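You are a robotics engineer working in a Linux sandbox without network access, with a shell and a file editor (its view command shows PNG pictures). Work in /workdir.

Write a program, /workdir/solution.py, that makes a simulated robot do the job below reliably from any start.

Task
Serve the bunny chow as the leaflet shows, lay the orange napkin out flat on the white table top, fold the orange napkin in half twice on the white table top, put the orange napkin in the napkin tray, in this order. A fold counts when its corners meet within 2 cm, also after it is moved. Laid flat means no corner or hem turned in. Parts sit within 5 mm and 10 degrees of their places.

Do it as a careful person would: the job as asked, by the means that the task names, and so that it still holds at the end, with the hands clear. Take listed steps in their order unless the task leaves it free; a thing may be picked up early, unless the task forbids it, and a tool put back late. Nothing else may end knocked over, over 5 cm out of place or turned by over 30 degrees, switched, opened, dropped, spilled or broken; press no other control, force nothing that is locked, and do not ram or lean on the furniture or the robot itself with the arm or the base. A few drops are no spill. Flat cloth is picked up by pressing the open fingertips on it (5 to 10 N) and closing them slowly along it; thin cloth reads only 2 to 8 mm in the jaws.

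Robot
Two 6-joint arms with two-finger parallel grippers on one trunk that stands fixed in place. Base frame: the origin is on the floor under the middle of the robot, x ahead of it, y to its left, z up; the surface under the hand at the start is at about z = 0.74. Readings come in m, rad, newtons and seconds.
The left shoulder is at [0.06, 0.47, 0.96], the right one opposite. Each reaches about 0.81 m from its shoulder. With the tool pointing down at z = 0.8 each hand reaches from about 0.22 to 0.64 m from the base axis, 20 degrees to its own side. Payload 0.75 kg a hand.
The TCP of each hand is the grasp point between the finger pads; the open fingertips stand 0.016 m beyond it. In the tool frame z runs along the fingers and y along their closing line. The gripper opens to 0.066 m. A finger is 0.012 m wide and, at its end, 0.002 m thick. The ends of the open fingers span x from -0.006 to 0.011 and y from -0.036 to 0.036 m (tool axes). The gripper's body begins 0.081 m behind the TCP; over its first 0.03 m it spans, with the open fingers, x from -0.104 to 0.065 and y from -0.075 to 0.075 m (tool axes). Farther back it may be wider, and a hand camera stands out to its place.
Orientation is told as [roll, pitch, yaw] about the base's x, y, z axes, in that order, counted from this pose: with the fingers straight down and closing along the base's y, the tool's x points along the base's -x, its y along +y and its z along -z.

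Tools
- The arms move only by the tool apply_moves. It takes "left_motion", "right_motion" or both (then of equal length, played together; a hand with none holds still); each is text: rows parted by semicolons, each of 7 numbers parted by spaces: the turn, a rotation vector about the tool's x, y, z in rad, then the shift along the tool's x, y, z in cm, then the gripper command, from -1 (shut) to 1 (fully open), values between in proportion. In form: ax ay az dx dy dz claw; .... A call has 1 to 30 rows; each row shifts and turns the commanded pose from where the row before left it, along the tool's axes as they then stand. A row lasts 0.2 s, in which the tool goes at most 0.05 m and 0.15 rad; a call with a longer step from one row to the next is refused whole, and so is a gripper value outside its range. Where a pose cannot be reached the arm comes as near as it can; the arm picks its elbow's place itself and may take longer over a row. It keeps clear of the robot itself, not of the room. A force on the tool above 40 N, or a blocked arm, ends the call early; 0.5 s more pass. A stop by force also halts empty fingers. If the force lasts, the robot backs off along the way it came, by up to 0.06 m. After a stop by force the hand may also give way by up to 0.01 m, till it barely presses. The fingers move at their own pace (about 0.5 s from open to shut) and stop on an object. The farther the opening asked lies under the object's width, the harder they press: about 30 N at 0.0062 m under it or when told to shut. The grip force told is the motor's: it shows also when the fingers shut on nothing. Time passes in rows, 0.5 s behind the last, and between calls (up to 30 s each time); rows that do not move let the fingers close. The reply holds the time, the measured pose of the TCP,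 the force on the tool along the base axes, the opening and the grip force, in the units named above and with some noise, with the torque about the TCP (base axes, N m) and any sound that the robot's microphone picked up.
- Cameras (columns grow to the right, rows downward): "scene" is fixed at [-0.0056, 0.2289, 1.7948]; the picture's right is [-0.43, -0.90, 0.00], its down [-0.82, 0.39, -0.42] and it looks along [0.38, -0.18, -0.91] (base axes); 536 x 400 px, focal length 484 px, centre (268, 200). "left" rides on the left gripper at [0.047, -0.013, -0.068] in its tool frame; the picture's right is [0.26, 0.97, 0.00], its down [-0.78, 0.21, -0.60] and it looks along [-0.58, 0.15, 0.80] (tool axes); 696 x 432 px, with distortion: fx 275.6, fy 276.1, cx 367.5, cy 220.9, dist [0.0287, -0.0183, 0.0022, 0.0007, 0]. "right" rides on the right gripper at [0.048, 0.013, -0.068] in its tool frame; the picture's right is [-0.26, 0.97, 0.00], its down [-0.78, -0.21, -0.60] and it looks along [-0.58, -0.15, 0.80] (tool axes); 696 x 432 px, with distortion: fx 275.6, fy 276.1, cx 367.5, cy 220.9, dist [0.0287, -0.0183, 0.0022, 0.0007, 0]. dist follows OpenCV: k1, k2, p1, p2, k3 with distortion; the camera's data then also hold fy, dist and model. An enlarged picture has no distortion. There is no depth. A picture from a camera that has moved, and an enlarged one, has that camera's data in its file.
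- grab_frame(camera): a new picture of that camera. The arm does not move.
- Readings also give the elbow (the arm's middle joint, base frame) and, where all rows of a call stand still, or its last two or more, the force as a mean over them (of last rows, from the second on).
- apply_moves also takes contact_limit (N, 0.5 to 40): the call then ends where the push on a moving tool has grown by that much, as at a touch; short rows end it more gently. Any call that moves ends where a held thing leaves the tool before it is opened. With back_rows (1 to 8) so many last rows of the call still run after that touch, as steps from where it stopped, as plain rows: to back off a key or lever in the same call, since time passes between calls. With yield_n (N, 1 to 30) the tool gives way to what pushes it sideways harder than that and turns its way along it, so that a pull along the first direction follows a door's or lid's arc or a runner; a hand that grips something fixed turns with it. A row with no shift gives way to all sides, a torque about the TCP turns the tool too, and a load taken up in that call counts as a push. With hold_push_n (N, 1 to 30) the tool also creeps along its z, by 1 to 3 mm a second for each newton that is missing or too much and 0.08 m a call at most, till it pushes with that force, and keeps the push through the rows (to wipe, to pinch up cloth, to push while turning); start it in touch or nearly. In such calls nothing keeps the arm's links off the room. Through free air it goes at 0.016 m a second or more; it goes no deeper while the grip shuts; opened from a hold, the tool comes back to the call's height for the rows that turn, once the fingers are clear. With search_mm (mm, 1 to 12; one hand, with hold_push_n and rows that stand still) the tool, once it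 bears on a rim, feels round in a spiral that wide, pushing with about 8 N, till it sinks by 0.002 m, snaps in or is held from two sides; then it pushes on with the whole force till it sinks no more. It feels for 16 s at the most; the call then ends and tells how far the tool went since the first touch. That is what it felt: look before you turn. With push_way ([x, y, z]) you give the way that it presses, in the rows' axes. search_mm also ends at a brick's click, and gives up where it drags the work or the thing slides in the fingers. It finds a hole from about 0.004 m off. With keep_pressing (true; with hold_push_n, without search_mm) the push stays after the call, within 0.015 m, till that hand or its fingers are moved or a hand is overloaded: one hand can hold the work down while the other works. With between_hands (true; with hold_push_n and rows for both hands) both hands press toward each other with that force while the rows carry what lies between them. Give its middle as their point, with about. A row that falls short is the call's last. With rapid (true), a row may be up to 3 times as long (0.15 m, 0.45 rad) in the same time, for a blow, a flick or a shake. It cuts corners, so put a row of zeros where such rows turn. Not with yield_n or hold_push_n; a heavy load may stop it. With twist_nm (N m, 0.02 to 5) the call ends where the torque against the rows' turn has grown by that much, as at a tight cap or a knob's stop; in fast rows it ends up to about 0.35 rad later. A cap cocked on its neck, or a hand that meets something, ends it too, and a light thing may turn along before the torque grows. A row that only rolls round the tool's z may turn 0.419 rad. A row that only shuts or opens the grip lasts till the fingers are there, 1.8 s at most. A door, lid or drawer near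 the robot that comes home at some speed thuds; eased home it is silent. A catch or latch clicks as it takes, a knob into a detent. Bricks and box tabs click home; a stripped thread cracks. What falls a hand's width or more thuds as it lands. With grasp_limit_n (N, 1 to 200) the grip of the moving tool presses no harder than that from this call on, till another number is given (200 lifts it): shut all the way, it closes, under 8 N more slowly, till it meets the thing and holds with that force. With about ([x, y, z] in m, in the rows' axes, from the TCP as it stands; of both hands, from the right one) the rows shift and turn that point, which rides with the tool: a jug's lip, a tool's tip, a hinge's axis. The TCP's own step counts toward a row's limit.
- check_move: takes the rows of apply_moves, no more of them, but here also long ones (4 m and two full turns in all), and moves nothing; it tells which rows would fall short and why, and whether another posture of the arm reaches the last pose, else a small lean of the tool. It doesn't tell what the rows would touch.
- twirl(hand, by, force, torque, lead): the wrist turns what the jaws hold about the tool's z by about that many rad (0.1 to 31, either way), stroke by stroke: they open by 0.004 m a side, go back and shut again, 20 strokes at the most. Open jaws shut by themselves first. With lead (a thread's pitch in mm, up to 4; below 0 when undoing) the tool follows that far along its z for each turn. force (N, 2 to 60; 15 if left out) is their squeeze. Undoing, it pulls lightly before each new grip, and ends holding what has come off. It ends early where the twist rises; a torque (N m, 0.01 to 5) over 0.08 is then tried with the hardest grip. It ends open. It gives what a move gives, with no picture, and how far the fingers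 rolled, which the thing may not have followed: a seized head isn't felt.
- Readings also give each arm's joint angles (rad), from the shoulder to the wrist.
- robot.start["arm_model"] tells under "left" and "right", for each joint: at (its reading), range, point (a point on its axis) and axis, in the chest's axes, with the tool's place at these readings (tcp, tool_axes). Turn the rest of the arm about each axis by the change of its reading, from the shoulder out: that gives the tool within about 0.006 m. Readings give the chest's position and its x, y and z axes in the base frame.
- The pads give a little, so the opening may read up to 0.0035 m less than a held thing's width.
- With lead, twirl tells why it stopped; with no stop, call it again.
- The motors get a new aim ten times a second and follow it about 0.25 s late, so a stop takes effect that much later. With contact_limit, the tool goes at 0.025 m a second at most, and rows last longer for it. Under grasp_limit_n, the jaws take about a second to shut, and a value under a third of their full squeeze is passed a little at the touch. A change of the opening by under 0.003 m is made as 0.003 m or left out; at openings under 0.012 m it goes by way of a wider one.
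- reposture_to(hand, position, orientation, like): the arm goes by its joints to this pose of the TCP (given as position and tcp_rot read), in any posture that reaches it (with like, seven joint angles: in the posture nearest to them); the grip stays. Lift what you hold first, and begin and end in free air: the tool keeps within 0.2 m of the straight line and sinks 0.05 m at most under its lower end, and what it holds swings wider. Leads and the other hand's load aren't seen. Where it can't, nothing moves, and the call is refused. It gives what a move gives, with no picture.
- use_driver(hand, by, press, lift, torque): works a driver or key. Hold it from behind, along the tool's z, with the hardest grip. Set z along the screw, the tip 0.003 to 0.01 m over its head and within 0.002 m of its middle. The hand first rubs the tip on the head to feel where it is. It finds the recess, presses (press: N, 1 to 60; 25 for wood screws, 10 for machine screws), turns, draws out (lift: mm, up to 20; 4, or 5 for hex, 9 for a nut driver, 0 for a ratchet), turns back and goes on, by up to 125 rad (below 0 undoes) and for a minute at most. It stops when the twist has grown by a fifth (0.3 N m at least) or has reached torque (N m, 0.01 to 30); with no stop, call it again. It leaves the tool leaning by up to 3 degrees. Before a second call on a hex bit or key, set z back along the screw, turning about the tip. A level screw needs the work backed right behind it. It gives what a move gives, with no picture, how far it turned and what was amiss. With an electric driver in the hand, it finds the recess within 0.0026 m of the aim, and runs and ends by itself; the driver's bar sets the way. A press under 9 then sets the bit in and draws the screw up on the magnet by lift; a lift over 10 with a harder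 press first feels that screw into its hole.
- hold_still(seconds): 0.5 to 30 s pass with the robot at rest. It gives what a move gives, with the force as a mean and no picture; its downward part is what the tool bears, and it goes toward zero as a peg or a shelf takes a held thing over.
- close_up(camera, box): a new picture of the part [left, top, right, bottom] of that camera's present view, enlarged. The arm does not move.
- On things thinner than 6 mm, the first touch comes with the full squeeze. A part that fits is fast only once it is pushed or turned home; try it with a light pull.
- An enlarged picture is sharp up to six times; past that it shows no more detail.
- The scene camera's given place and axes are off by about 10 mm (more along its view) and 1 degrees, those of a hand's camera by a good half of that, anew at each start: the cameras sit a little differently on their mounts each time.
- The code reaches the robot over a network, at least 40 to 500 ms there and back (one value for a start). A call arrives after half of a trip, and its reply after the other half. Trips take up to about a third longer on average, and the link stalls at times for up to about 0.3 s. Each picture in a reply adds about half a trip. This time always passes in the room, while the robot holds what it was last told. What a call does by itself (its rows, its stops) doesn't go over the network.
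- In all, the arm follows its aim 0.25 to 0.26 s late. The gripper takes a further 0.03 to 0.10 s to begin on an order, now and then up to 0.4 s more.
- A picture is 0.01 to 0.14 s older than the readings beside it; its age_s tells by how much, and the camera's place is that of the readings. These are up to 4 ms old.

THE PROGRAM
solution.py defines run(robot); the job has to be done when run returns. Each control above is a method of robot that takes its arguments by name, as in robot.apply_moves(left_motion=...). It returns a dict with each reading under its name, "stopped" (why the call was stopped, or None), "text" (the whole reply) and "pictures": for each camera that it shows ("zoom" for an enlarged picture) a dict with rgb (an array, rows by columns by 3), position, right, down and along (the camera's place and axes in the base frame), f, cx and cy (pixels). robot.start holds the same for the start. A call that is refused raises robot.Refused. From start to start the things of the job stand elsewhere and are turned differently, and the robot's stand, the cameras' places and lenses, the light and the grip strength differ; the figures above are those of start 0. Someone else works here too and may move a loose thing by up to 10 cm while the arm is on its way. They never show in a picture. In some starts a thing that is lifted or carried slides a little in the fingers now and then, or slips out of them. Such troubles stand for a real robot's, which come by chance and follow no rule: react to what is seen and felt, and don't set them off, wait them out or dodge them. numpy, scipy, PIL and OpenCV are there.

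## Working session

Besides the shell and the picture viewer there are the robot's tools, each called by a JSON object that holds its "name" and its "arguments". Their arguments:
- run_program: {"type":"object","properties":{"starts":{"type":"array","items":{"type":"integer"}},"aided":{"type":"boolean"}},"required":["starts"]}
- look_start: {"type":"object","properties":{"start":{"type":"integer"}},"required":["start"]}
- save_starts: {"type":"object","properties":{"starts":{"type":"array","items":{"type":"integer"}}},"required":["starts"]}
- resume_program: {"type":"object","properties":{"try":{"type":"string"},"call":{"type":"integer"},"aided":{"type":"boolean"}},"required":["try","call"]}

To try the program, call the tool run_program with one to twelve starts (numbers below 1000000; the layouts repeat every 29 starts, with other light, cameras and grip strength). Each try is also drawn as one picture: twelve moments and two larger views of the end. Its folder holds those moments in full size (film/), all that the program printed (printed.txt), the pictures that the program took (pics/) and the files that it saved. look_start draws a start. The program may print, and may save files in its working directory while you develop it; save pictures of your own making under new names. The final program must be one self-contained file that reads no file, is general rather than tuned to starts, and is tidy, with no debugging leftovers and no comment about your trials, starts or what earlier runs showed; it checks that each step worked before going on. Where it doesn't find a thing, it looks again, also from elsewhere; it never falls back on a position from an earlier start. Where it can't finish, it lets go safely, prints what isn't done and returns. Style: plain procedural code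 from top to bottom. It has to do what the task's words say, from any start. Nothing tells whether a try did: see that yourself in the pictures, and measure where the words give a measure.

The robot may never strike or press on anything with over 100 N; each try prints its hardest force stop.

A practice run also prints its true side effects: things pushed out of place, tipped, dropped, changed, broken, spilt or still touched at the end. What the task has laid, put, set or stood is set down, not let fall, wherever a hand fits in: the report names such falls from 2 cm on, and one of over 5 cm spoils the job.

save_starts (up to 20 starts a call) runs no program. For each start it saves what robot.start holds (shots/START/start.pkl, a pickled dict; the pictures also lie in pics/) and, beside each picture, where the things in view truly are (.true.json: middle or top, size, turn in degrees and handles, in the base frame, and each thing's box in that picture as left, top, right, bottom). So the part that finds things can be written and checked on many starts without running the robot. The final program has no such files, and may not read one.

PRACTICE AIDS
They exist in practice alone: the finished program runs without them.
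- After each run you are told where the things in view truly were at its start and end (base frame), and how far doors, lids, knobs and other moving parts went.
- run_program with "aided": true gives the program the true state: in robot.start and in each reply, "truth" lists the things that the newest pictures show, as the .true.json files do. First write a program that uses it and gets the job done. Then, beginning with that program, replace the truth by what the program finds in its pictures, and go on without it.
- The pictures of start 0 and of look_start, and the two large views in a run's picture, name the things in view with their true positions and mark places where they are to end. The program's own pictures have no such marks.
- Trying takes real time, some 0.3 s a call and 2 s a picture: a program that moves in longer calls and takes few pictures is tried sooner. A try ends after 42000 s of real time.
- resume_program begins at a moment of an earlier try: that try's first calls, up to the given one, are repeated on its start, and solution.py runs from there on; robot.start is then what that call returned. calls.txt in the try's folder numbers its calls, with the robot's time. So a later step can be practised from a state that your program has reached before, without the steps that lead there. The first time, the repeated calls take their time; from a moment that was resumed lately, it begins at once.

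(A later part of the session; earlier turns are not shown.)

```bash
cd /workdir; cat src/p1_arms.py src/p2_sight.py
```

```text
"""Serve the bunny chow, spread the napkin, fold it twice and put it in its tray.

Lengths are in metres, angles in radians.  A pose of a hand is
[x, y, z, roll, pitch, yaw], with x, y, z the point between its fingertips.
"""
import cv2
import numpy as np
from scipy import ndimage
from scipy.optimize import least_squares
from scipy.spatial.transform import Rotation

HANDS = ("left", "right")
SIDE = {"left": 1.0, "right": -1.0}
TABLE = 0.74
OPENING = 0.066
TIP = np.array([0.0035, 0.0, 0.016])
DOWN = np.diag([-1.0, 1.0, -1.0])
FLANGE = np.array([[0.0, 0.0, 1.0], [0.0, 1.0, 0.0], [-1.0, 0.0, 0.0]])
UPPER_ARM, ELBOW_BEND, FOREARM, WRIST = np.hypot(0.3, 0.06), np.arctan2(0.06, 0.3), 0.3, 0.2
JOINT_LOW = np.array([-2.9, -1.7, 0.2, -2.0, 0.22, -2.9])
JOINT_HIGH = np.array([2.9, 1.15, 2.95, 2.0, 2.1, 2.9])
# A first guess of how far each joint trails its command when it runs backward and forward.
TRAIL = np.array([[-0.002, -0.015, -0.008, -0.002, -0.005, -0.002], [0.002, 0.0, 0.0, 0.002, 0.0, 0.002]])

JOB = {}     # the robot, its last reply and the steps that are done
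ARM = {}     # for each hand: its calibration and what it was last told
PLACE = {}   # for each thing: [x, y, yaw], as last seen
LEVEL = {}   # for each thing that is not on the table top itself: the height of its underside


# ---------------------------------------------------------------- geometry

def turn(axis, angle):
    """Rotation matrices about the x (0), y (1) or z (2) axis."""
    angle = np.asarray(angle, float)
    i, j = (axis + 1) % 3, (axis + 2) % 3
    m = np.zeros(angle.shape + (3, 3))
    m[..., axis, axis] = 1.0
    m[..., i, i] = m[..., j, j] = np.cos(angle)
    m[..., j, i] = np.sin(angle)
    m[..., i, j] = -np.sin(angle)
    return m


def spin(vector):
    return Rotation.from_rotvec(vector).as_matrix()


def spin_of(matrix):
    return Rotation.from_matrix(matrix).as_rotvec()


def wrap(angle, period=2 * np.pi):
    return (angle + period / 2) % period - period / 2


def length(v):
    return np.linalg.norm(v, axis=-1)


def unit(v):
    return v / np.maximum(length(v), 1e-9)[..., None]


def heading(v):
    return np.arctan2(v[..., 1], v[..., 0])


def way(angle):
    return np.stack([np.cos(angle), np.sin(angle)], -1)


def at_height(xy, z):
    xy = np.asarray(xy, float)[..., :2]
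    return np.concatenate([xy, np.broadcast_to(z, xy.shape[:-1])[..., None]], -1)


def attitude(pose):
    """The tool's axes (as columns) at these poses."""
    return turn(2, pose[..., 5]) @ turn(1, pose[..., 4]) @ turn(0, pose[..., 3]) @ DOWN


def make_pose(hand, point, axes):
    """The pose with this point and these axes, its yaw on the turn the wrist can take."""
    pose = np.r_[point, Rotation.from_matrix(axes @ DOWN).as_euler("xyz")]
    outward = bearing(hand, point)
    pose[5] = outward + wrap(pose[5] - outward)
    return pose


def raised(pose, by):
    return pose + np.array([0, 0, by, 0, 0, 0])


def other(hand):
    return "right" if hand == "left" else "left"


# ---------------------------------------------------------------- arms

def bearing(hand, point):
    return heading(np.asarray(point)[..., :2] - ARM[hand]["shoulder"][:2])


def forward(hand, q):
    """TCP and tool axes for these joint angles."""
    waist = turn(2, q[..., 0])
    upper = waist @ turn(1, q[..., 1] + ELBOW_BEND)
    fore = waist @ turn(1, q[..., 1] + q[..., 2] - np.pi / 2)
    axes = fore @ turn(0, q[..., 3]) @ turn(1, q[..., 4]) @ turn(0, q[..., 5]) @ FLANGE
    tcp = UPPER_ARM * upper[..., 2] + FOREARM * fore[..., 0] + WRIST * axes[..., 2]
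    return ARM[hand]["shoulder"] + tcp, axes


def inverse(hand, tcp, axes, longest=UPPER_ARM + FOREARM - 1e-4):
    """Joint angles, elbow up; a pose beyond reach gives the arm stretched towards it."""
    w = tcp - WRIST * axes[..., 2] - ARM[hand]["shoulder"]
    span = np.minimum(length(w), longest)
    rise = np.arctan2(length(w[..., :2]), w[..., 2])
    upper = rise - np.arccos((UPPER_ARM ** 2 + span ** 2 - FOREARM ** 2) / (2 * UPPER_ARM * span))
    fore = np.arctan2(UPPER_ARM * np.cos(upper) - span * np.cos(rise),
                      span * np.sin(rise) - UPPER_ARM * np.sin(upper))
    m = np.swapaxes(turn(2, heading(w)) @ turn(1, fore), -1, -2) @ axes @ FLANGE.T
    return np.stack([heading(w), upper - ELBOW_BEND, fore - upper + ELBOW_BEND + np.pi / 2,
                     np.arctan2(m[..., 1, 0], -m[..., 2, 0]), np.arccos(np.clip(m[..., 0, 0], -1, 1)),
                     np.arctan2(m[..., 0, 1], m[..., 0, 2])], -1)


def joints_for(hand, pose):
    """The joint readings at which the fingertips truly are at this pose."""
    fault, axes = ARM[hand]["fault"], attitude(pose)
    return inverse(hand, pose[..., :3] - axes @ TIP - fault[6:9], axes, 0.602) - fault[:6]


def true_tool(hand, q, fault):
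    """True TCP and axes at these readings.  A fault holds the six joint offsets,
    the shift of the arm's foot, and the shift and turn of the hand's camera."""
    tcp, axes = forward(hand, q + fault[:6])
    return tcp + fault[6:9], axes


def reachable(hand, pose):
    q = joints_for(hand, pose)
    bend = q[..., 2] + ARM[hand]["fault"][2]
    return ((q > JOINT_LOW) & (q < JOINT_HIGH)).all(-1) & (bend > 0.46)


def read_tool(hand, reply):
    angles = np.r_[0.0, 0.0, 0.0, reply[hand + "_tcp_rot"]]
    return np.array(reply[hand + "_position"], float), attitude(angles)


def read_joints(hand):
    return inverse(hand, *read_tool(hand, JOB["reply"]))


def where(hand):
    """The pose at which the fingertips are now."""
    tcp, axes = true_tool(hand, read_joints(hand), ARM[hand]["fault"])
    return make_pose(hand, tcp + axes @ TIP, axes)


def gap(hand):
    return JOB["reply"][hand + "_finger_gap"]


def begin(robot):
    for state in (JOB, ARM, PLACE, LEVEL):
        state.clear()
    JOB.update(robot=robot, reply=robot.start, done=[])
    for hand in HANDS:
        tcp, axes = read_tool(hand, robot.start)
        picture = robot.start["pictures"][hand]
        shoulder = np.add(robot.start["chest position"], robot.start["arm_model"][hand]["point"][1])
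        ARM[hand] = dict(shoulder=shoulder, fault=np.zeros(15), lead=np.zeros(6), trail=TRAIL.copy(), aim=(tcp, axes),
                         opening=gap(hand), white=None, drifted=True,
                         mount=(axes.T @ (picture["position"] - tcp), axes.T @ camera_axes(picture)))
        ARM[hand]["goal"] = where(hand)


def learn_trail(hand, commands, before):
    """Note how far the joints that ran in this move trail their commands."""
    q = read_joints(hand)
    last_step = commands[-1] - commands[max(len(commands) - 4, 0)]
    for trail, sign in zip(ARM[hand]["trail"], (-1, 1)):
        ran = (sign * (q - before) > 0.008) & (sign * last_step > 0.003)
        trail += 0.35 * np.clip(commands[-1] - q - trail, -0.015, 0.015) * ran


def step_towards(aim, tcp, axes):
    """The next aim of a tool, no farther from the last than a row may go."""
    shift, twist = tcp - aim[0], spin_of(aim[1].T @ axes)
    share = 1 / max(1.0, length(shift) / 0.049, length(twist) / 0.148)
    return aim[0] + share * shift, aim[1] @ spin(share * twist)


def play(paths, **options):
    """Run rows of [pose, opening] for one or both hands.  True if nothing stopped them."""
    count = max(len(path) for path in paths.values())
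    for first in range(0, count, 30):
        motions, commands = {}, {}
        for hand, path in paths.items():
            arm = ARM[hand]
            part = np.asarray(path)[np.minimum(np.arange(first, min(first + 30, count)), len(path) - 1)]
            commands[hand] = np.vstack([inverse(hand, *arm["aim"]), joints_for(hand, part[:, :6]) + arm["lead"]])
            aims = [arm["aim"]]
            for tcp, axes in zip(*forward(hand, commands[hand][1:])):
                aims.append(step_towards(aims[-1], tcp, axes))
            rows = [np.r_[spin_of(a.T @ b), a.T @ (q - p) * 100, np.clip(2 * opening / OPENING - 1, -1, 1)]
                    for (p, a), (q, b), opening in zip(aims, aims[1:], part[:, 6])]
            motions[hand + "_motion"] = ";".join(" ".join("%.5f" % v for v in row) for row in rows)
            arm.update(aim=aims[-1], goal=part[-1, :6], opening=part[-1, 6])
        before = {hand: read_joints(hand) for hand in paths}
        reply = JOB["reply"] = JOB["robot"].apply_moves(**motions, **options)
        for hand in paths:
            if reply["stopped"] or "hold_push_n" in options or any(key.startswith(hand + " hand") for key in reply):
                ARM[hand].update(aim=read_tool(hand, reply), goal=where(hand), lead=np.zeros(6), drifted=True)
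            else:
                learn_trail(hand, commands[hand], before[hand])
        if reply["stopped"]:
            return False
    return True


def line(start, end, count, opening):
    """Rows from one pose to another that set off and arrive gently."""
    s = np.arange(1, count + 1) / count
    s = 0.5 * s + 0.25 * (1 - np.cos(np.pi * s))
    return np.c_[start + s[:, None] * (end - start), np.full(count, opening)]


def glide(routes, pace=0.03, opening=None, fine=False, **options):
    """Take the hands together through their lists of poses, by pace per row.
    A fine move keeps the lead that was learnt against the joints' friction."""
    routes = {hand: np.vstack([ARM[hand]["goal"], route]) for hand, route in routes.items()}
    paths = {hand: [] for hand in routes}
    for leg in range(max(len(route) for route in routes.values()) - 1):
        ends = {hand: route[np.minimum([leg, leg + 1], len(route) - 1)] for hand, route in routes.items()}
        count = max(max(length(b[:3] - a[:3]) / pace, length(b[3:] - a[3:]) / min(0.1, 5 * pace))
                    for a, b in ends.values())
        for hand, (a, b) in ends.items():
            width = ARM[hand]["opening"] if opening is None else opening
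            paths[hand].extend(line(a, b, int(count) + 1, width))
    if not fine:
        for hand in routes:
            ARM[hand]["lead"] = np.zeros(6)
    return play(paths, **options)


def creep(poses, pace=0.008):
    """A short, exact move: the command runs ahead of each joint by as much as that joint will trail it."""
    for hand, pose in poses.items():
        arm, q = ARM[hand], read_joints(hand)
        to_go, lag = joints_for(hand, pose) - q, inverse(hand, *arm["aim"]) - q
        back, forth = 0.7 * arm["trail"] + 0.3 * arm["trail"].mean(0)
        lead = np.where(to_go > 0.0015, np.maximum(lag, forth), np.where(to_go < -0.0015, np.minimum(lag, back), lag))
        arm["lead"] = np.clip(lead, -0.06, 0.06)
    return glide(poses, pace, fine=True)


def trim(hands, within, tries=3):
    """Correct these hands sideways, at the height they have got to."""
    for _ in range(tries):
        misses = {hand: where(hand) - ARM[hand]["goal"] for hand in hands}
        astray = {hand: raised(ARM[hand]["goal"], miss[2]) for hand, miss in misses.items()
                  if length(miss[:2]) > within or length(wrap(miss[3:])) > 0.02}
        if not astray:
            return
        creep(astray)


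def renew_aim(hand):
    """After a touch the commanded pose is known only roughly: set it anew, in free air."""
    arm = ARM[hand]
    if arm["drifted"]:
        tcp, axes = arm["aim"]
        try:
            JOB["reply"] = JOB["robot"].reposture_to(
                hand=hand, position=tcp.tolist(), like=JOB["reply"][hand + "_joint angles"],
                orientation=Rotation.from_matrix(axes @ DOWN).as_euler("xyz").tolist())
            arm["drifted"] = False
        except JOB["robot"].Refused:
            pass


def set_opening(hands, opening, rows=1, **options):
    """Move the fingers to this opening in so many rows, with the hands still."""
    steps = np.arange(1, rows + 1) / rows
    return play({hand: [np.r_[ARM[hand]["goal"], gap(hand) + s * (opening - gap(hand))] for s in steps]
                 for hand in hands}, **options)


def rest_pose(hand):
    return np.array([0.3, 0.46 * SIDE[hand], 1.0, 0.0, 0.0, 0.0])


# ---------------------------------------------------------------- pictures

def camera_axes(picture):
    u, _, v = np.linalg.svd(np.array([picture["right"], picture["down"], picture["along"]], float).T)
    return u @ v


def camera_at(hand, tcp, axes, fault):
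    """Place and axes of a hand's camera when its tool is here."""
    offset, mounted = ARM[hand]["mount"]
    return tcp + axes @ (offset + fault[9:12]), axes @ spin(fault[12:15]) @ mounted


def project(view, points):
    local = (points - view["eye"]) @ view["axes"]
    return local[..., :2] / np.maximum(local[..., 2:], 1e-4) * view["focal"] + view["centre"]


def sample(image, pixels, outside=np.nan):
    pixels = np.clip(pixels, -9, 9999).astype(np.float32)
    return cv2.remap(image, pixels[..., 0], pixels[..., 1], cv2.INTER_LINEAR, borderValue=(outside,) * 3)


def finger_points(opening, sign, back):
    """The four corners of a finger's cross-section, so far behind its end (tool frame)."""
    inner, outer = opening / 2 + 0.092 * back, opening / 2 + 0.0017 + 0.407 * back
    near, far, z = 0.0085 + 0.204 * back, -0.0014 - 0.352 * back, TIP[2] - back
    return np.array([[near, sign * outer, z], [near, sign * inner, z], [far, sign * inner, z], [far, sign * outer, z]])


def place_view(view):
    """Work out where a picture was taken from, and which part of it the fingers leave free."""
    hand, fault = view["hand"], ARM[view["hand"]]["fault"]
    tcp, axes = true_tool(hand, view["joints"], fault)
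    view["eye"], view["axes"] = camera_at(hand, tcp, axes, fault)
    view["tool"] = (tcp + axes @ TIP, axes)
    free = view["inside"].copy()
    for sign in (-1, 1):
        wedge = np.vstack([finger_points(view["gap"], sign, back) for back in (0.0, 0.07)])
        root = np.vstack([finger_points(view["gap"], sign, back) for back in (0.033, 0.07)])
        root = np.vstack([root, finger_points(view["gap"] + 0.03, sign, 0.047), finger_points(view["gap"] + 0.05, sign, 0.06)])
        for points in (wedge, root):
            outline = cv2.convexHull(np.clip(project(view, tcp + points @ axes.T), -3000, 3000).astype(np.int32))
            cv2.fillConvexPoly(free, outline, 0)
    view["free"] = cv2.erode(free, np.ones((7, 7), np.uint8)) > 0
    return view


def table_colour(rgb, cast):
    """The colour of the white table in this picture; cast is its hue, if that is known."""
    pixels = cv2.blur(rgb, (5, 5))[::4, ::4].reshape(-1, 3) + 1.0
    if cast is not None:
        grey = np.ptp(np.log(pixels / cast), axis=1) < 0.07
        grey &= pixels[:, 1] > 0.5 * cast[1]
        if grey.mean() < 0.1:
            return cast
        pixels = pixels[grey]
    colour = np.median(pixels[pixels[:, 2] >= np.percentile(pixels[:, 2], 75)], 0)
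    return colour if cast is None else cast / cast[1] * colour[1]


def make_view(hand, picture):
    """A hand camera's picture, freed of distortion and measured against the table's colour.
    'tone' holds brightness, redness and yellowness as differences, 'hue' as log ratios."""
< truncated lines 361-484 >
...       (0.097, -0.0394), (0.0515, -0.0394), (0.0515, -0.049), (-0.0177, -0.049)])
# The leaflet's steps in their order: each part's place on the board and the height of its underside.
SEATS = {"loaf": (-0.064, 0.0, 0.009), "plug": (-0.064, 0.0, 0.06), "chutney": (0.076, 0.05, 0.009),
         "carrot": (0.012, 0.05, 0.009), "raita": (0.044, -0.004, 0.009), "spoon": (0.0397, -0.056, 0.009)}
DISHES = ("chutney", "carrot", "raita")
# Half length, half width, corner radius and height.
SIZE = {"board": (0.112, 0.083, 0.01, BOARD_TOP), "tray": (0.1025, 0.1025, 0.012, 0.028),
        "loaf": (0.029, 0.038, 0.004, 0.06), "plug": (0.02, 0.028, 0.005, 0.024),
        "spoon": (0.0555, 0.015, 0.012, 0.012), "heap": (0.07, 0.07, 0.07, 0.06),
        **{dish: (0.0222, 0.0222, 0.0222, 0.032) for dish in DISHES}}
FOOTPRINT = {name: rounded(*size[:3]) for name, size in SIZE.items()}
PERIOD = {"board": np.pi, "tray": np.pi / 2, "loaf": np.pi, "plug": np.pi, "spoon": 2 * np.pi}
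CAVITY = rounded(0.022, 0.03, 0.0001)
HANDLE = np.array([(-0.0555, -1.0), (-0.02, -1.0), (0.018, -0.8), (0.018, 0.8), (-0.02, 1.0), (-0.0555, 1.0)])
BOWL = circle(1.0) * [0.0205, 0.015]
# Convex bodies, each as (loop, height) rings.
BODIES = {"board": [[(FOOTPRINT["board"], 0.0), (FOOTPRINT["board"], BOARD_TOP)]],
          "tray": [[(FOOTPRINT["tray"] * 0.976, 0.001), (FOOTPRINT["tray"], 0.026)]],
          "loaf": [[(FOOTPRINT["loaf"], 0.0), (FOOTPRINT["loaf"], 0.06)]],
          "plug": [[(rounded(0.02 - inset, 0.028 - inset, 0.005 - inset), z)
                    for inset, z in ((0.002, 0.001), (0.0, 0.005), (0.0, 0.019), (0.002, 0.023))]],
          "spoon": [[(HANDLE * [1, 0.0058 * np.sin(a)], 0.006 - 0.0058 * np.cos(a)) for a in np.arange(1, 6) * np.pi / 6],
                    [(BOWL * 0.75 + [0.035, 0], 0.001), (BOWL + [0.035, 0], 0.009)]],
          **{dish: [[(circle(0.019), 0.0), (FOOTPRINT[dish], 0.031)]] for dish in DISHES}}
ANY_WAY = (np.nan,) * 3
FILLING = {"chutney": (-2.5, 3, 0), "carrot": (-1, 5, 0), "raita": (2, -4, 6)}


def edges_of(name, eye, bread=ANY_WAY):
    """The edges of a thing that show from this eye, in the thing's frame (origin under its middle)."""
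    outlines = [silhouette(eye, *rings) for rings in BODIES[name]]
    if name == "board":
        hollows = [rounded(0.0302, 0.0392, 0.0001, SEATS["loaf"][:2]), SPOON_SLOT] + [circle(0.0202, SEATS[d][:2]) for d in DISHES]
        return np.vstack([edge_points(outlines[0], (-4, 0, 0), 0.004)]
                         + [edge_points(at_height(loop, BOARD_TOP), (-10, 0, 0), 0.004) for loop in hollows])
    if name == "tray":
        return edge_points(outlines[0], (0, 0, 7), 0.005)
    if name == "loaf":
        return np.vstack([edge_points(outlines[0], bread, 0.003), edge_points(at_height(CAVITY, 0.06), (-3, 2, 0), 0.002)])
    if name == "plug":
        return edge_points(outlines[0], bread, 0.002)
    if name == "spoon":
        rows = [edge_points(loop, (0, 2, 6), 0.002) for loop in outlines]
        return np.vstack([mine[depth_in(as_seen(eye, theirs), as_seen(eye, mine)) < -0.001] for mine, theirs in zip(rows, outlines[::-1])])
    mouth = at_height(circle(0.0194), 0.0315)
    filling = edge_points(at_height(circle(0.0184), 0.023), FILLING[name], 0.002)
    rim = at_height(circle(0.0225), 0.0315) if name == "carrot" else at_height(circle(0.021), 0.0325)
    return np.vstack([filling[depth_in(as_seen(eye, mouth), as_seen(eye, filling)) > 0.001],
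                      edge_points(mouth, (-5, 0, 0), 0.002), edge_points(rim, (4, 0, 0), 0.002)])


# ---------------------------------------------------------------- fitting shapes to pictures

def find_edges(view, tone, points, directions, contrasts, reach):
    """Search across each expected edge.  Gives the pixel found, the edge's normal and its strength."""
    pixels = project(view, points)
    along = unit(project(view, points + 0.001 * directions) - pixels)
    normal = np.c_[-along[:, 1], along[:, 0]]
    steps = np.arange(-reach - 1.5, reach + 1.6, 0.5)
    probes = pixels[:, None] + normal[:, None] * steps[:, None]
    profile = sum(sample(tone, probes + side * along[:, None]) for side in (-1.2, 0.0, 1.2)) / 3
    drop, steps = profile[:, :-4] - profile[:, 4:], steps[2:-2]
    drop = np.where(np.isnan(contrasts[:, :1]), length(drop * [3, 5, 7]), (drop * contrasts[:, None]).sum(-1))
    visible = ~np.isnan(drop[:, len(steps) // 2])
    drop = np.nan_to_num(drop)
    peak = (drop[:, 1:-1] >= drop[:, :-2]) & (drop[:, 1:-1] >= drop[:, 2:])
    best = (peak * np.sqrt(np.clip(drop[:, 1:-1], 0, 2)) * (1 - 0.5 * (steps[1:-1] / reach) ** 2)).argmax(1) + 1
    before, top, after = (drop[np.arange(len(best)), best + k] for k in (-1, 0, 1))
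    offset = steps[best] + np.clip(0.25 * (before - after) / np.minimum(before - 2 * top + after, -1e-6), -0.5, 0.5)
    strength = np.where((top > 0.25) & (top >= before) & (top >= after), np.minimum(top, 1.0), 0.0)
    return pixels + normal * offset[:, None], normal, strength * visible, visible


def fit_shape(view, shape, origin, axes, spread, reaches=(8, 4, 2, 2), free=None):
    """Shift and turn a shape (a function of the eye, giving edge rows) onto a picture.
    The spread says how far it may go along and about its own axes.  Gives its origin and axes,
    the share of its visible edges that were met, their number, and the fit's information."""
    tone = np.where((view["free"] if free is None else free)[..., None], view["tone"], np.nan).astype(np.float32)
    prior, moved = np.diag(1 / np.square(spread)), np.zeros(6)
    for reach in reaches:
        edges = shape(axes.T @ (view["eye"] - origin))
        found, normal, strength, visible = find_edges(view, tone, origin + edges[:, :3] @ axes.T,
                                                    edges[:, 3:6] @ axes.T, edges[:, 6:], reach)
        for _ in range(4):
            points = origin + edges[:, :3] @ axes.T
            local = (points - view["eye"]) @ view["axes"]
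            depth = np.maximum(local[:, 2:], 0.01)
            pull = normal * view["focal"] / depth
            pull = np.c_[pull, -(pull * local[:, :2] / depth).sum(1)] @ view["axes"].T @ axes
            jacobian = np.c_[pull, np.cross(edges[:, :3], pull)]
            miss = ((found - project(view, points)) * normal).sum(1) * visible
            scale = max(0.5, reach / 4)
            weight = strength / (1 + (miss / scale) ** 2) / scale ** 2 / 4
            information = jacobian.T @ (jacobian * weight[:, None])
            step = np.linalg.solve(information + prior, jacobian.T @ (weight * miss) - prior @ moved)
            origin, axes, moved = origin + axes @ step[:3], axes @ spin(step[3:]), moved + step
    met = int(((strength > 0) & (np.abs(miss) < 1.0)).sum())
    return dict(origin=origin, axes=axes, share=met / max(visible.sum(), 1), met=met, information=information)


def fit_thing(view, name, origin, axes, spread, **options):
    bread = (0, 0, 10) if origin[2] < TABLE + 0.005 else (8, 0, 0) if origin[2] > TABLE + 0.04 else ANY_WAY
    return fit_shape(view, lambda eye: edges_of(name, eye, bread), origin, axes, spread, **options)


def lying_at(place):
    return at_height(place, TABLE), turn(2, place[2])


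def laid(loop, place):
    """A loop, given in a thing's frame, on the table's plan."""
    return place[:2] + np.asarray(loop) @ turn(2, place[2])[:2, :2].T


def outline(name):
    return at_height(laid(FOOTPRINT[name], PLACE[name]), TABLE)


def place_of(fit):
    return np.r_[fit["origin"][:2], heading(fit["axes"][:, 0])]


# For each thing, its patch of colour: stuff, height, loops, the stuff around it (or any other) and that margin's width.
PATCH = {"board": ("dark wood", BOARD_TOP, [FOOTPRINT["board"]], "table", 0.025),
         "tray": ("pale wood", 0.02, [FOOTPRINT["tray"]], "table", 0.025),
         "loaf": ("orange", 0.058, [CAVITY * 0.95], "bread", 0.007),
         "plug": ("bread", 0.018, [FOOTPRINT["plug"]], None, 0.016),
         "spoon": ("pale wood", 0.007, [HANDLE * [1, 0.0055], BOWL + [0.035, 0]], None, 0.01),
         "chutney": ("chutney", 0.027, [circle(0.017)], None, 0.014),
         "carrot": ("orange", 0.027, [circle(0.017)], None, 0.014),
         "raita": ("raita", 0.027, [circle(0.017)], None, 0.014)}


def spot(views, name, low, high, level=0.0, avoid=()):
    """The place in this area where the pictures look most like the thing, and a score up to 1."""
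    stuff, z, loops, around, width = PATCH[name]
    step = 0.004 if name in ("board", "tray") else 0.002
    half = int((length(FOOTPRINT[name]).max() + width) / step) + 1
    points = at_height(grid(np.asarray(low) - half * step, np.asarray(high) + half * step, step), TABLE + level + z)
    inner = from_above(views, [likeness(view, stuff) for view in views], points)
    outer = from_above(views, [likeness(view, around) for view in views], points) if around else 1 - inner
    inner, outer = np.nan_to_num(inner, nan=0.3), np.nan_to_num(outer, nan=0.5)
    middles = points[half:-half, half:-half]
    allowed = np.all([distance_to(thing, middles)[0] > 0.008 for thing in avoid], axis=0)
    best = (np.r_[np.add(low, high) / 2, 0.0], 0.0)
    for yaw in np.arange(0, PERIOD.get(name, 0.1), 0.1):
        mask = np.zeros((2 * half + 1,) * 2, np.uint8)
        for loop in loops:
            cv2.fillConvexPoly(mask, np.round((laid(loop, np.r_[0, 0, yaw])[:, ::-1] / step + half) * 16).astype(np.int32), 1, shift=4)
        away = cv2.distanceTransform(1 - mask, cv2.DIST_L2, 3) * step
        score = allowed * 1.0
        for image, kernel in ((inner, mask), (outer, (away > step) & (away < width))):
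            score = score * cv2.matchTemplate(image, (kernel / kernel.sum()).astype(np.float32), cv2.TM_CCORR)
        if score.max() > best[1]:
            best = (np.r_[middles[np.unravel_index(score.argmax(), score.shape)][:2], yaw], float(score.max()))
    return best


def without(view, bodies):
    """The free part of a picture, less these (name, origin, axes) bodies."""
    free = view["free"].astype(np.uint8)
    for name, origin, axes in bodies:
        for rings in BODIES[name]:
            points = origin + np.vstack([at_height(loop, z) for loop, z in rings]) @ axes.T
            outline = cv2.convexHull(np.clip(project(view, points), -3000, 3000).astype(np.int32))
            cv2.fillConvexPoly(free, outline, 0)
            cv2.polylines(free, [outline], True, 0, 9)
    return free > 0


def body_of(name):
    origin, axes = lying_at(PLACE[name])
    return name, origin + [0, 0, LEVEL.get(name, 0.0)], axes


def measure(view, name, reach, held=(), tilt=0.008):
    """Find a thing within this reach of its last place and fit its edges.  Gives the fit, if it is sound."""
    places, level = [PLACE[name]], LEVEL.get(name, 0.0)
    if reach:
        others = [thing for thing in PLACE if thing in PATCH and thing != name and name != "board" and not (level and thing in ("board", "loaf"))]
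        guess, score = spot([view], name, PLACE[name][:2] - reach, PLACE[name][:2] + reach, level, others)
        guess[2] = PLACE[name][2] + wrap(guess[2] - PLACE[name][2], PERIOD.get(name, 1e-9))
        places += [guess] * (score > 0.2)
    on_top = [body_of(part) for part in on_board() if name == "board" or (name, part) == ("loaf", "plug")]
    free = without(view, [*held, *on_top])
    spread = [0.01, 0.01, 0.002 + tilt / 30, tilt, tilt, 0.1 if name in PERIOD else 0.001]
    fit = max((fit_thing(view, name, at_height(place, TABLE + level), turn(2, place[2]), spread, reaches=(14, 8, 4, 2, 2), free=free)
               for place in places), key=lambda fit: fit["met"])
    if fit["share"] < 0.5 or fit["met"] * fit["share"] < (30 if name in ("board", "tray") else 18):
        return None
    settle(name, place_of(fit))
    return fit


def on_board():
    return [part for part in LEVEL if LEVEL[part] > 0]


def settle(name, place):
    """Note a thing's place; the parts on the board go with the board."""
    place = np.r_[place[:2], PLACE[name][2] + wrap(place[2] - PLACE[name][2])]
    if name == "board":
        for part in on_board():
            PLACE[part] = np.r_[laid(own_frame(PLACE[name], PLACE[part]), place), PLACE[part][2] + place[2] - PLACE[name][2]]
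    PLACE[name] = place


def own_frame(place, points):
    return (points[..., :2] - place[:2]) @ turn(2, place[2])[:2, :2]


def distance_to(name, points):
    """How far these points lie beside a thing, and how far above it."""
    half_x, half_y, radius, height = SIZE[name]
    beyond = np.abs(own_frame(PLACE[name], points)) - [half_x - radius, half_y - radius]
    beside = length(np.maximum(beyond, 0)) + np.minimum(beyond.max(-1), 0) - radius
    return beside, points[..., 2] - TABLE - LEVEL.get(name, 0.0) - height


# The leaflet leans back from its lower edge, whose middle and direction are its place.
LEAFLET_HALF, LEAFLET_HEIGHT, LEAFLET_SLOPE = 0.21, 0.265, 0.45


def before_leaflet(points):
    return LEAFLET_SLOPE * (points[..., 2] - TABLE) - own_frame(PLACE["leaflet"], points)[..., 0]


def behind_leaflet(eye, points):
    if "leaflet" not in PLACE:
        return np.zeros(points.shape[:-1], bool)
    ahead, beyond = before_leaflet(eye), np.minimum(before_leaflet(points), 0)
    crossing = eye + (points - eye) * (ahead / (ahead - beyond + 1e-9))[..., None]
    return (beyond < 0) & (np.abs(own_frame(PLACE["leaflet"], crossing)[..., 1]) < LEAFLET_HALF + 0.015)


def find_leaflet(views):
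    """Its lower edge shows as the nearest thin dark line of its length on the table."""
    step, best = 0.0015, (0.0, None)
    points = at_height(grid((0.42, -0.7), (0.85, 0.6), step), TABLE + 0.002)
    valleys = []
    for view in views:
        light = cv2.GaussianBlur(sample(np.where(view["free"], view["hue"][..., 0], np.nan), project(view, points)), (5, 3), 0)
        beside = np.minimum(light[:-6], light[6:])
        valleys.append((beside - light[3:-3]) * (beside > -0.6))
    valleys, points = np.array(valleys), points[3:-3]
    seen = (~np.isnan(valleys)).sum(0)
    line_like = np.nan_to_num(np.clip(valleys / 0.08, -0.3, 1)).sum(0) / np.maximum(seen, 1)
    line_like = ndimage.maximum_filter1d(line_like, 3, axis=0).astype(np.float32)
    span = int(2 * LEAFLET_HALF / step)
    for yaw in np.arange(-0.3, 0.3, 0.008):
        shear = np.array([[1, 0, 0], [-np.tan(yaw), 1, np.tan(yaw) * points.shape[1] / 2]])
        straight = cv2.warpAffine(line_like, shear, line_like.shape[::-1], flags=cv2.WARP_INVERSE_MAP | cv2.INTER_LINEAR)
        score = cv2.blur(straight, (span, 1), borderType=cv2.BORDER_CONSTANT)
        score = score - 0.5 * (cv2.blur(straight, (span + 80, 1), borderType=cv2.BORDER_CONSTANT) * (span + 80) - score * span) / 80
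        row, column = np.unravel_index(score.argmax(), score.shape)
        if score.max() > best[0]:
            x, y = points[row, column, :2]
            best = (float(score.max()), np.array([x - np.tan(yaw) * (column - points.shape[1] / 2) * step - 0.003, y, yaw]))
    return best[1], best[0]
```

```bash
cd /workdir; cat src/p7_napkin.py
```

```text
# ---------------------------------------------------------------- seeing the napkin

def cloth_map(views, middle, radius, step):
    """A grid of points on the table, and how much each looks like the napkin; NaN where it is not seen."""
    points = at_height(grid(middle - radius, middle + radius, step), TABLE + 0.002)
    like = from_above(views, [likeness(view, "cloth") for view in views], points)
    for name in ("board", "tray"):
        like[distance_to(name, points)[0] < 0.004] = 0.0
    return points[..., :2], like


def find_corners(views, middle, radius, step=0.002):
    """Square corners of the cloth that lie flat on the table, as rows of [x, y, the way inward, score]."""
    half = int(0.04 / step)
    points, like = cloth_map(views, middle, radius + half * step, step)
    like, points = np.nan_to_num(like, nan=0.5), points[half:-half, half:-half]
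    offsets, angles, scores = grid((-half * step,) * 2, ((half + 0.5) * step,) * 2, step), np.arange(0, 2 * np.pi, 0.08), []
    for angle in angles:
        u, v = offsets @ way(angle - np.pi / 4), offsets @ way(angle + np.pi / 4)
        zones = [(like, (np.minimum(u, v) > 0.001) & (np.maximum(u, v) < 0.009))]
        for across, along in ((u, v), (v, u)):
            zones += [(image, (np.abs(across - side) < 0.002) & (np.abs(along - 0.018) < 0.018)) for image, side in ((like, 0.003), (1 - like, -0.003))]
        scores.append(np.prod([cv2.matchTemplate(image, (zone / zone.sum()).astype(np.float32), cv2.TM_CCORR) for image, zone in zones], 0))
    best, inward = np.max(scores, 0), angles[np.argmax(scores, 0)]
    peaks = (best == ndimage.maximum_filter(best, half)) & (best > 0.3)
    return np.c_[points[peaks], inward[peaks], best[peaks]][np.argsort(-best[peaks])]


def see_napkin():
    """Look down on the napkin until all of its outline has been seen.  Gives the pictures, or None."""
    for shift in (None, 0.03, -0.04):
        if shift or JOB["cloth"] is None:
            for hand in HANDS:
                travel(hand, overview_poses(hand, (shift or 0.0) * SIDE[hand])[0])
            JOB["cloth"] = find_cloth(overview(HANDS, shift or 0.0), (0.15, -0.4), (0.8, 0.7))
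        if JOB["cloth"] is None:
            continue
        middle = (JOB["cloth"].min(0) + JOB["cloth"].max(0)) / 2
        views, targets = [], [middle + [0.06, -0.03], middle + [-0.06, 0.0]]
        while targets and len(views) < 5:
            views.append(look_at("left", targets.pop(), 0.35))
            JOB["cloth"] = find_cloth(views, middle - 0.3, middle + 0.3, 0.002)
            if JOB["cloth"] is not None and not targets:
                around = JOB["cloth"] + 0.012 * unit(JOB["cloth"] - JOB["cloth"].mean(0))
                hidden = np.isnan(from_above(views, [likeness(view, "table") for view in views], at_height(around[None], TABLE))[0])
                targets = [around[hidden][hidden.sum() // 2]] if hidden.sum() > 2 else []
        if JOB["cloth"] is not None:
            return views
    return None


DIAGONAL = 0.416


def cloth_box():
    """The middle and the turn of the smallest rectangle around the napkin."""
    middle, _, degrees = cv2.minAreaRect((JOB["cloth"] * 1000).astype(np.float32))
    return np.r_[np.array(middle) / 1000, wrap(np.radians(degrees), np.pi / 2)]


def cloth_share():
    """The share of its full area that the napkin covers."""
    return cv2.contourArea((JOB["cloth"] * 1000).astype(np.float32)) / (1000 * NAPKIN) ** 2


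def spread_corners(views):
    """The corners of the spread napkin: far left, near left, near right, far right.
    For one that is turned in, the middle of the fold stands in with a score of 0."""
    box = cloth_box()
    found, corners = find_corners(views, box[:2], 0.24), []
    for outward in box[2] + np.pi / 4 + np.arange(4) * np.pi / 2:
        out, aside = own_frame(np.r_[box[:2], outward], JOB["cloth"]).T
        tip = JOB["cloth"][out.argmax()]
        near = found[(length(found[:, :2] - tip) < 0.016) & (np.abs(wrap(found[:, 2] - outward - np.pi)) < 0.5)]
        corners.append(near[0] if len(near) else np.r_[JOB["cloth"][(out - 0.25 * np.abs(aside)).argmax()], outward + np.pi, 0.0])
    return np.array(corners)


def side_lengths(corners):
    return np.sort(length(corners[:, :2] - np.roll(corners[:, :2], 1, 0)))


def blunt_corners():
    """Where the napkin's outline juts out, as rows like those of find_corners: a corner may be turned in there."""
    hull = cv2.approxPolyDP(cv2.convexHull((JOB["cloth"] * 1000).astype(np.float32)), 11, True)[:, 0] / 1000
    inward = unit(np.roll(hull, 1, 0) - hull) + unit(np.roll(hull, -1, 0) - hull)
    return np.c_[hull, heading(inward), 0.1 * length(inward)][length(inward) > 0.7]


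def corner_pair(views):
    """Two corners that seem to be the ends of the far hem, by hand, or None."""
    if cloth_share() > 0.6:
        return dict(zip(HANDS, spread_corners(views)[[0, 3]]))
    found = find_corners(views, JOB["cloth"].mean(0), 0.24)[:8]
    found = np.vstack([found, *(corner for corner in blunt_corners() if (length(found[:, :2] - corner[:2]) > 0.03).all())])
    print('   found', found.round(2).tolist())  #D
    pairs = [(a[3] + b[3] + 6 * min(length(a[:2] - b[:2]), 0.24) + a[1] - b[1] + 5 * (a[0] + b[0]), i, j)
             for i, a in enumerate(found) for j, b in enumerate(found) if a[1] > b[1] and 0.13 < length(a[:2] - b[:2]) < NAPKIN + 0.02]
    return dict(zip(HANDS, found[list(max(pairs)[1:])])) if pairs else None


# ---------------------------------------------------------------- handling the napkin

PINCH = 0.036
LEAN = -0.45


def cloth_pose(hand, point, height, yaw, opening=0.0, lean=0.0):
    """The pose nearest to this lean that reaches this point with this yaw, and its cost.  For a pinch, the fingertips are level."""
    angles = combinations(np.arange(-0.9, 0.91, 0.075) if opening < PINCH / 2 else [0.0], np.arange(-0.9, 0.91, 0.075), [yaw])
    poses = unwound(hand, np.c_[np.tile(at_height(point, TABLE + height), (len(angles), 1)), angles])
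    cost = awkwardness(hand, poses, np.full(len(poses), opening), ["heap"]) + (angles[:, :2] - [0, lean]) ** 2 @ [4 + 800 * opening, 4]
    return poses[cost.argmin()], cost.min()


def holds(hands):
    return all(gap(hand) > 0.001 for hand in hands)


def close_along(openings):
    """Close the fingers slowly to these openings while the hands creep, which keeps them closing evenly against the cloth."""
    rows = int(max(gap(hand) - opening for hand, opening in openings.items()) / 0.006) + 1
    return play({hand: [np.r_[raised(ARM[hand]["goal"], 0.0001 * step), gap(hand) + (opening - gap(hand)) * step / rows]
                        for step in range(1, rows + 1)] for hand, opening in openings.items()})


def gather(poses, openings, rest):
    """Press the open fingertips on the cloth and close them along it to the opening that is to remain: a ridge rises between them."""
    for hand in poses:
        ARM[hand]["opening"] = openings[hand]
    glide({hand: raised(pose, 0.04) for hand, pose in poses.items()}, pace=0.015, grasp_limit_n=200)
    lower(poses, [0.022, 0.01, 0.003])
    for _ in range(3):
        press(poses, V['force'], 0.012)
        print('   touch', *[(str(((where(h) - poses[h]) * 1e3).round()[:3].astype(int)) + ' %.0fN %.0f' % (push_felt(h), gap(h) * 1e3)) for h in poses], end='')  #D
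        if close_along(dict.fromkeys(poses, rest)) or max(map(gap, poses)) < rest + 0.004:
            break
    print(' loose', [round(gap(h) * 1e3) for h in poses], end='')  #D


def shut(hands):
    """Shut the fingers on the ridge between them.  True if all hands hold it."""
    if max(map(gap, hands)) > 0.017:
        close_along(dict.fromkeys(hands, 0.013))
    for _ in range(3):
        play({hand: [np.r_[raised(ARM[hand]["goal"], 0.0001), 0.0]] for hand in hands})
        if all(JOB["reply"][hand + "_grasp_force"] > 15 or gap(hand) < 0.004 for hand in hands):
            break
    print(' gap', [(gap(h), round(JOB['reply'][h + '_grasp_force'])) for h in hands], _, [round((where(h)[2] - TABLE) * 1e3) for h in hands])  #D
    return holds(hands)


def lift_off(hands, height=0.07):
    glide({hand: raised(where(hand), height) for hand in hands}, pace=0.015)
    for hand in hands:
        renew_aim(hand)


def smooth_down(poses, shift=(0.0, 0.0)):
    """Set the pinched cloth down, and stroke the pinch flat with the fingers, which open as the hands go on by this shift."""
    lower(poses, [0.014, 0.003])
    press(poses, 4.0, 0.012)
    steps = np.linspace(0.3, 1, 8)[:, None]
    play({hand: np.r_[ARM[hand]["goal"], 0.0] + steps * np.r_[shift, 0, 0, 0, 0, PINCH + 0.01] for hand in poses})
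    lift_off(poses)


def hover(poses):
    """Bring the open hands over these poses; a hand that has none goes out of the way."""
    for hand in HANDS:
        if hand not in poses:
            park(hand)
    for hand in sorted(poses, key=lambda hand: abs(ARM[hand]["goal"][1])):
        travel(hand, raised(backed(poses[hand], 0.06), 0.02), OPENING, skip=["heap"])


def closer_corner(hand, corner):
    """A corner as this hand's own camera shows it; the corner as given if only cloth is seen there, else None."""
    view = look(hand)
    found = find_corners([view], corner[:2], 0.02)
    if len(found) and found[0, 3] > 0.45 and abs(wrap(found[0, 2] - corner[2])) < 0.5:
        print('   corner', hand, (found[0] - corner).round(3))  #D
        return found[0]
    like = np.nan_to_num(cloth_map([view], corner[:2] + 0.03 * way(corner[2]), 0.01, 0.002)[1], nan=1.0).mean()
    print('   no corner', hand, like, found[:1])  #D
    return corner if like > 0.5 else None


def corner_pose(hand, corner):
    """The pose and cost of a pinch at this corner whose ridge runs about along the hem to the other hand."""
    hem, side = corner[2] + SIDE[hand] * np.pi / 4, corner[2] - SIDE[hand] * np.pi / 4
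    plans = []
    for twist in np.arange(-0.6, 0.61, 0.15):
        inset = np.array([0.013, 0.005]) + PINCH / 2 * np.abs([np.sin(twist), np.cos(twist)])
        pose, cost = cloth_pose(hand, corner[:2] + inset @ way(np.array([hem, side])), 0.0, hem + twist, PINCH, LEAN)
        plans.append((pose, cost + 4 * abs(twist)))
    return min(plans, key=lambda plan: plan[1])


def slide(route, opening=0.0):
    """Press the fingertips on the cloth at the first of these poses and slide it along the table through the others."""
    hover(route[0])
    glide({hand: raised(pose, 0.04) for hand, pose in route[0].items()}, pace=0.015, opening=opening)
    lower(route[0], [0.022, 0.012, 0.004])
    for poses in route[1:]:
        press(poses, 4.0, 0.012)
        glide({hand: raised(pose, 0.003) for hand, pose in poses.items()}, pace=0.01, fine=True)
    lift_off(route[0])


def stroke(start, shift):
    """Draw this point of the cloth along the table, with the hand that reaches it best."""
    plans = []
    for hand in HANDS:
        yaw = bearing(hand, start + shift / 2)
        (first, first_cost), (last, last_cost) = (cloth_pose(hand, point, 0.0, yaw) for point in (start, start + shift))
        plans.append((first_cost + last_cost, hand, first, last))
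    cost, hand, first, last = min(plans, key=lambda plan: plan[0])
    print('   stroke', hand, round(cost, 1), first[:2], shift)  #D
    if cost < 100:
        slide([{hand: first}, {hand: last}])


def outward_stroke(hand, corner, inward, pull):
    """The first and last pose of a fingertip that draws this corner outward, from as near to it as the hand reaches."""
    plans = []
    for inset, twist in combinations([0.016, 0.04, 0.07, 0.1], [-0.8, 0.0, 0.8]):
        last, cost = cloth_pose(hand, corner + (inset - pull) * inward, 0.0, bearing(hand, corner) + twist)
        first = last + np.r_[pull * inward, 0, 0, 0, 0]
        plans.append((cost + strain(hand, first) + 150 * inset, first, last))
    print('   pull', hand, round(min(p[0] for p in plans), 1), round(pull, 3))  #D
    return min(plans, key=lambda plan: plan[0])[1:]


def tighten(corners, diagonal, rather):
    """Draw the ridges out of the napkin: two fingertips pull the ends of its slacker diagonal apart; of two alike, rather this one."""
    slacks = diagonal - length(corners[:2, :2] - corners[2:, :2])
    first = (slacks + 0.012 * (corners[:2, 3] * corners[2:, 3] == 0) + 0.008 * (np.arange(2) == rather)).argmax()
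    ends, pull = corners[[first, first + 2]], np.clip(slacks[first] / 2 + 0.004, 0.008, 0.028)
    across = ends[1, :2] - ends[0, :2]
    strokes = {hand: outward_stroke(hand, end[:2], SIDE[hand] * unit(across), pull) for hand, end in zip(HANDS, ends)}
    slide([{hand: strokes[hand][step] for hand in HANDS} for step in (0, 1)])


def pair_poses(place, span, ahead, height, opening=0.0):
    """Both hands, leaning outward, at the ends of a line that runs across this place, so far ahead of it."""
    return {hand: cloth_pose(hand, laid([ahead, SIDE[hand] * span / 2], place), height, place[2] - SIDE[hand] * np.pi / 2, opening, LEAN)[0]
            for hand in HANDS}


def glide_pair(route, pace=0.015):
    glide({hand: [poses[hand] for poses in route] for hand in HANDS}, pace)


def hands_span():
    return length(where("left")[:2] - where("right")[:2])


def stretch(place, span, ahead, height):
    """Part the hands until the cloth between them holds them back.  Gives the span at which it is just taut."""
    for span in np.arange(span + 0.01, 0.33, 0.01):
        creep(pair_poses(place, span, ahead, height))
        if span - hands_span() > 0.004 or not holds(HANDS):
            break
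    return hands_span() - 0.004


def hang_and_lay():
    """Lift the napkin by the two corners in hand, let it hang free and draw it down onto its place."""
    place, span = np.r_[JOB["spot"], 0.0], min(0.22, hands_span())
    glide_pair([{hand: raised(where(hand), 0.04) for hand in HANDS}, pair_poses(place, span, -0.11, 0.31)], 0.02)
    span = stretch(place, span, -0.11, 0.31)
    print('   span', span, [gap(h) for h in HANDS]); nap()  #D
    glide_pair([pair_poses(place, span, ahead, height)
                for ahead, height in ((-0.163, 0.29), (-0.078, 0.188), (0.022, 0.104), (0.128, 0.05))], 0.02)
    glide_pair([pair_poses(place, span, 0.122, 0.02)], 0.01)
    nap()  #D
    smooth_down(pair_poses(place, span, 0.122, 0.0, PINCH / 3), (0.023, 0.0))
    JOB["cloth"] = JOB["spot"] + circle(0.1)


def take_corners(corners):
    """Pinch these corners, each with its hand.  True if both are held."""
    hover({hand: corner_pose(hand, corners[hand])[0] for hand in HANDS})
    seen = {hand: closer_corner(hand, corners[hand]) for hand in HANDS}
    if any(corner is None for corner in seen.values()):
        return False
    poses = {hand: corner_pose(hand, seen[hand])[0] for hand in HANDS}
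    print('   take', poses)  #D
    gather(poses, dict.fromkeys(HANDS, PINCH), 0.013)
    if shut(poses):
        return True
    smooth_down(poses)
    return False


def lay_flat():
    """Spread the napkin on its place.  Gives its corners once it is seen to lie flat, else None."""
    pulls = lifts = 0
    while lifts < 4:
        views = see_napkin()
        if views is None:
            return None
        corners, share = spread_corners(views), cloth_share()
        slack = max(DIAGONAL - length(corners[:2, :2] - corners[2:, :2]).min(), 0.293 - side_lengths(corners)[0])
        nap('LAY share %.3f slack %.0f %s' % (share, slack * 1e3, corners[:, 3].round(2))); topmap('lay', views, cloth_box()[:2], marks=corners[:, :2])  #D
        if corners[:, 3].min() > 0 and share > 0.935 - 0.007 * pulls and slack < 0.01 + 0.002 * pulls:
            JOB["offsets"] = stripe_offsets(views)
            return corners
        if share > 0.8 and pulls < 4:
            pulls += 1
            tighten(corners, DIAGONAL, pulls % 2)
            continue
        pair, pulls, lifts = corner_pair(views), 0, lifts + 1
        if pair is None:
            return None
        print('   pair', [pair[h].round(3) for h in HANDS])  #D
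        hand = max(HANDS, key=lambda hand: corner_pose(hand, pair[hand])[1])
        if corner_pose(hand, pair[hand])[1] > 3:
            start = pair[hand][:2] + 0.02 * way(pair[hand][2])
            stroke(start, np.clip(JOB["spot"] + [0.05, SIDE[hand] * 0.12] - start, -0.08, 0.08))
        elif take_corners(pair):
            hang_and_lay()
    return None
```

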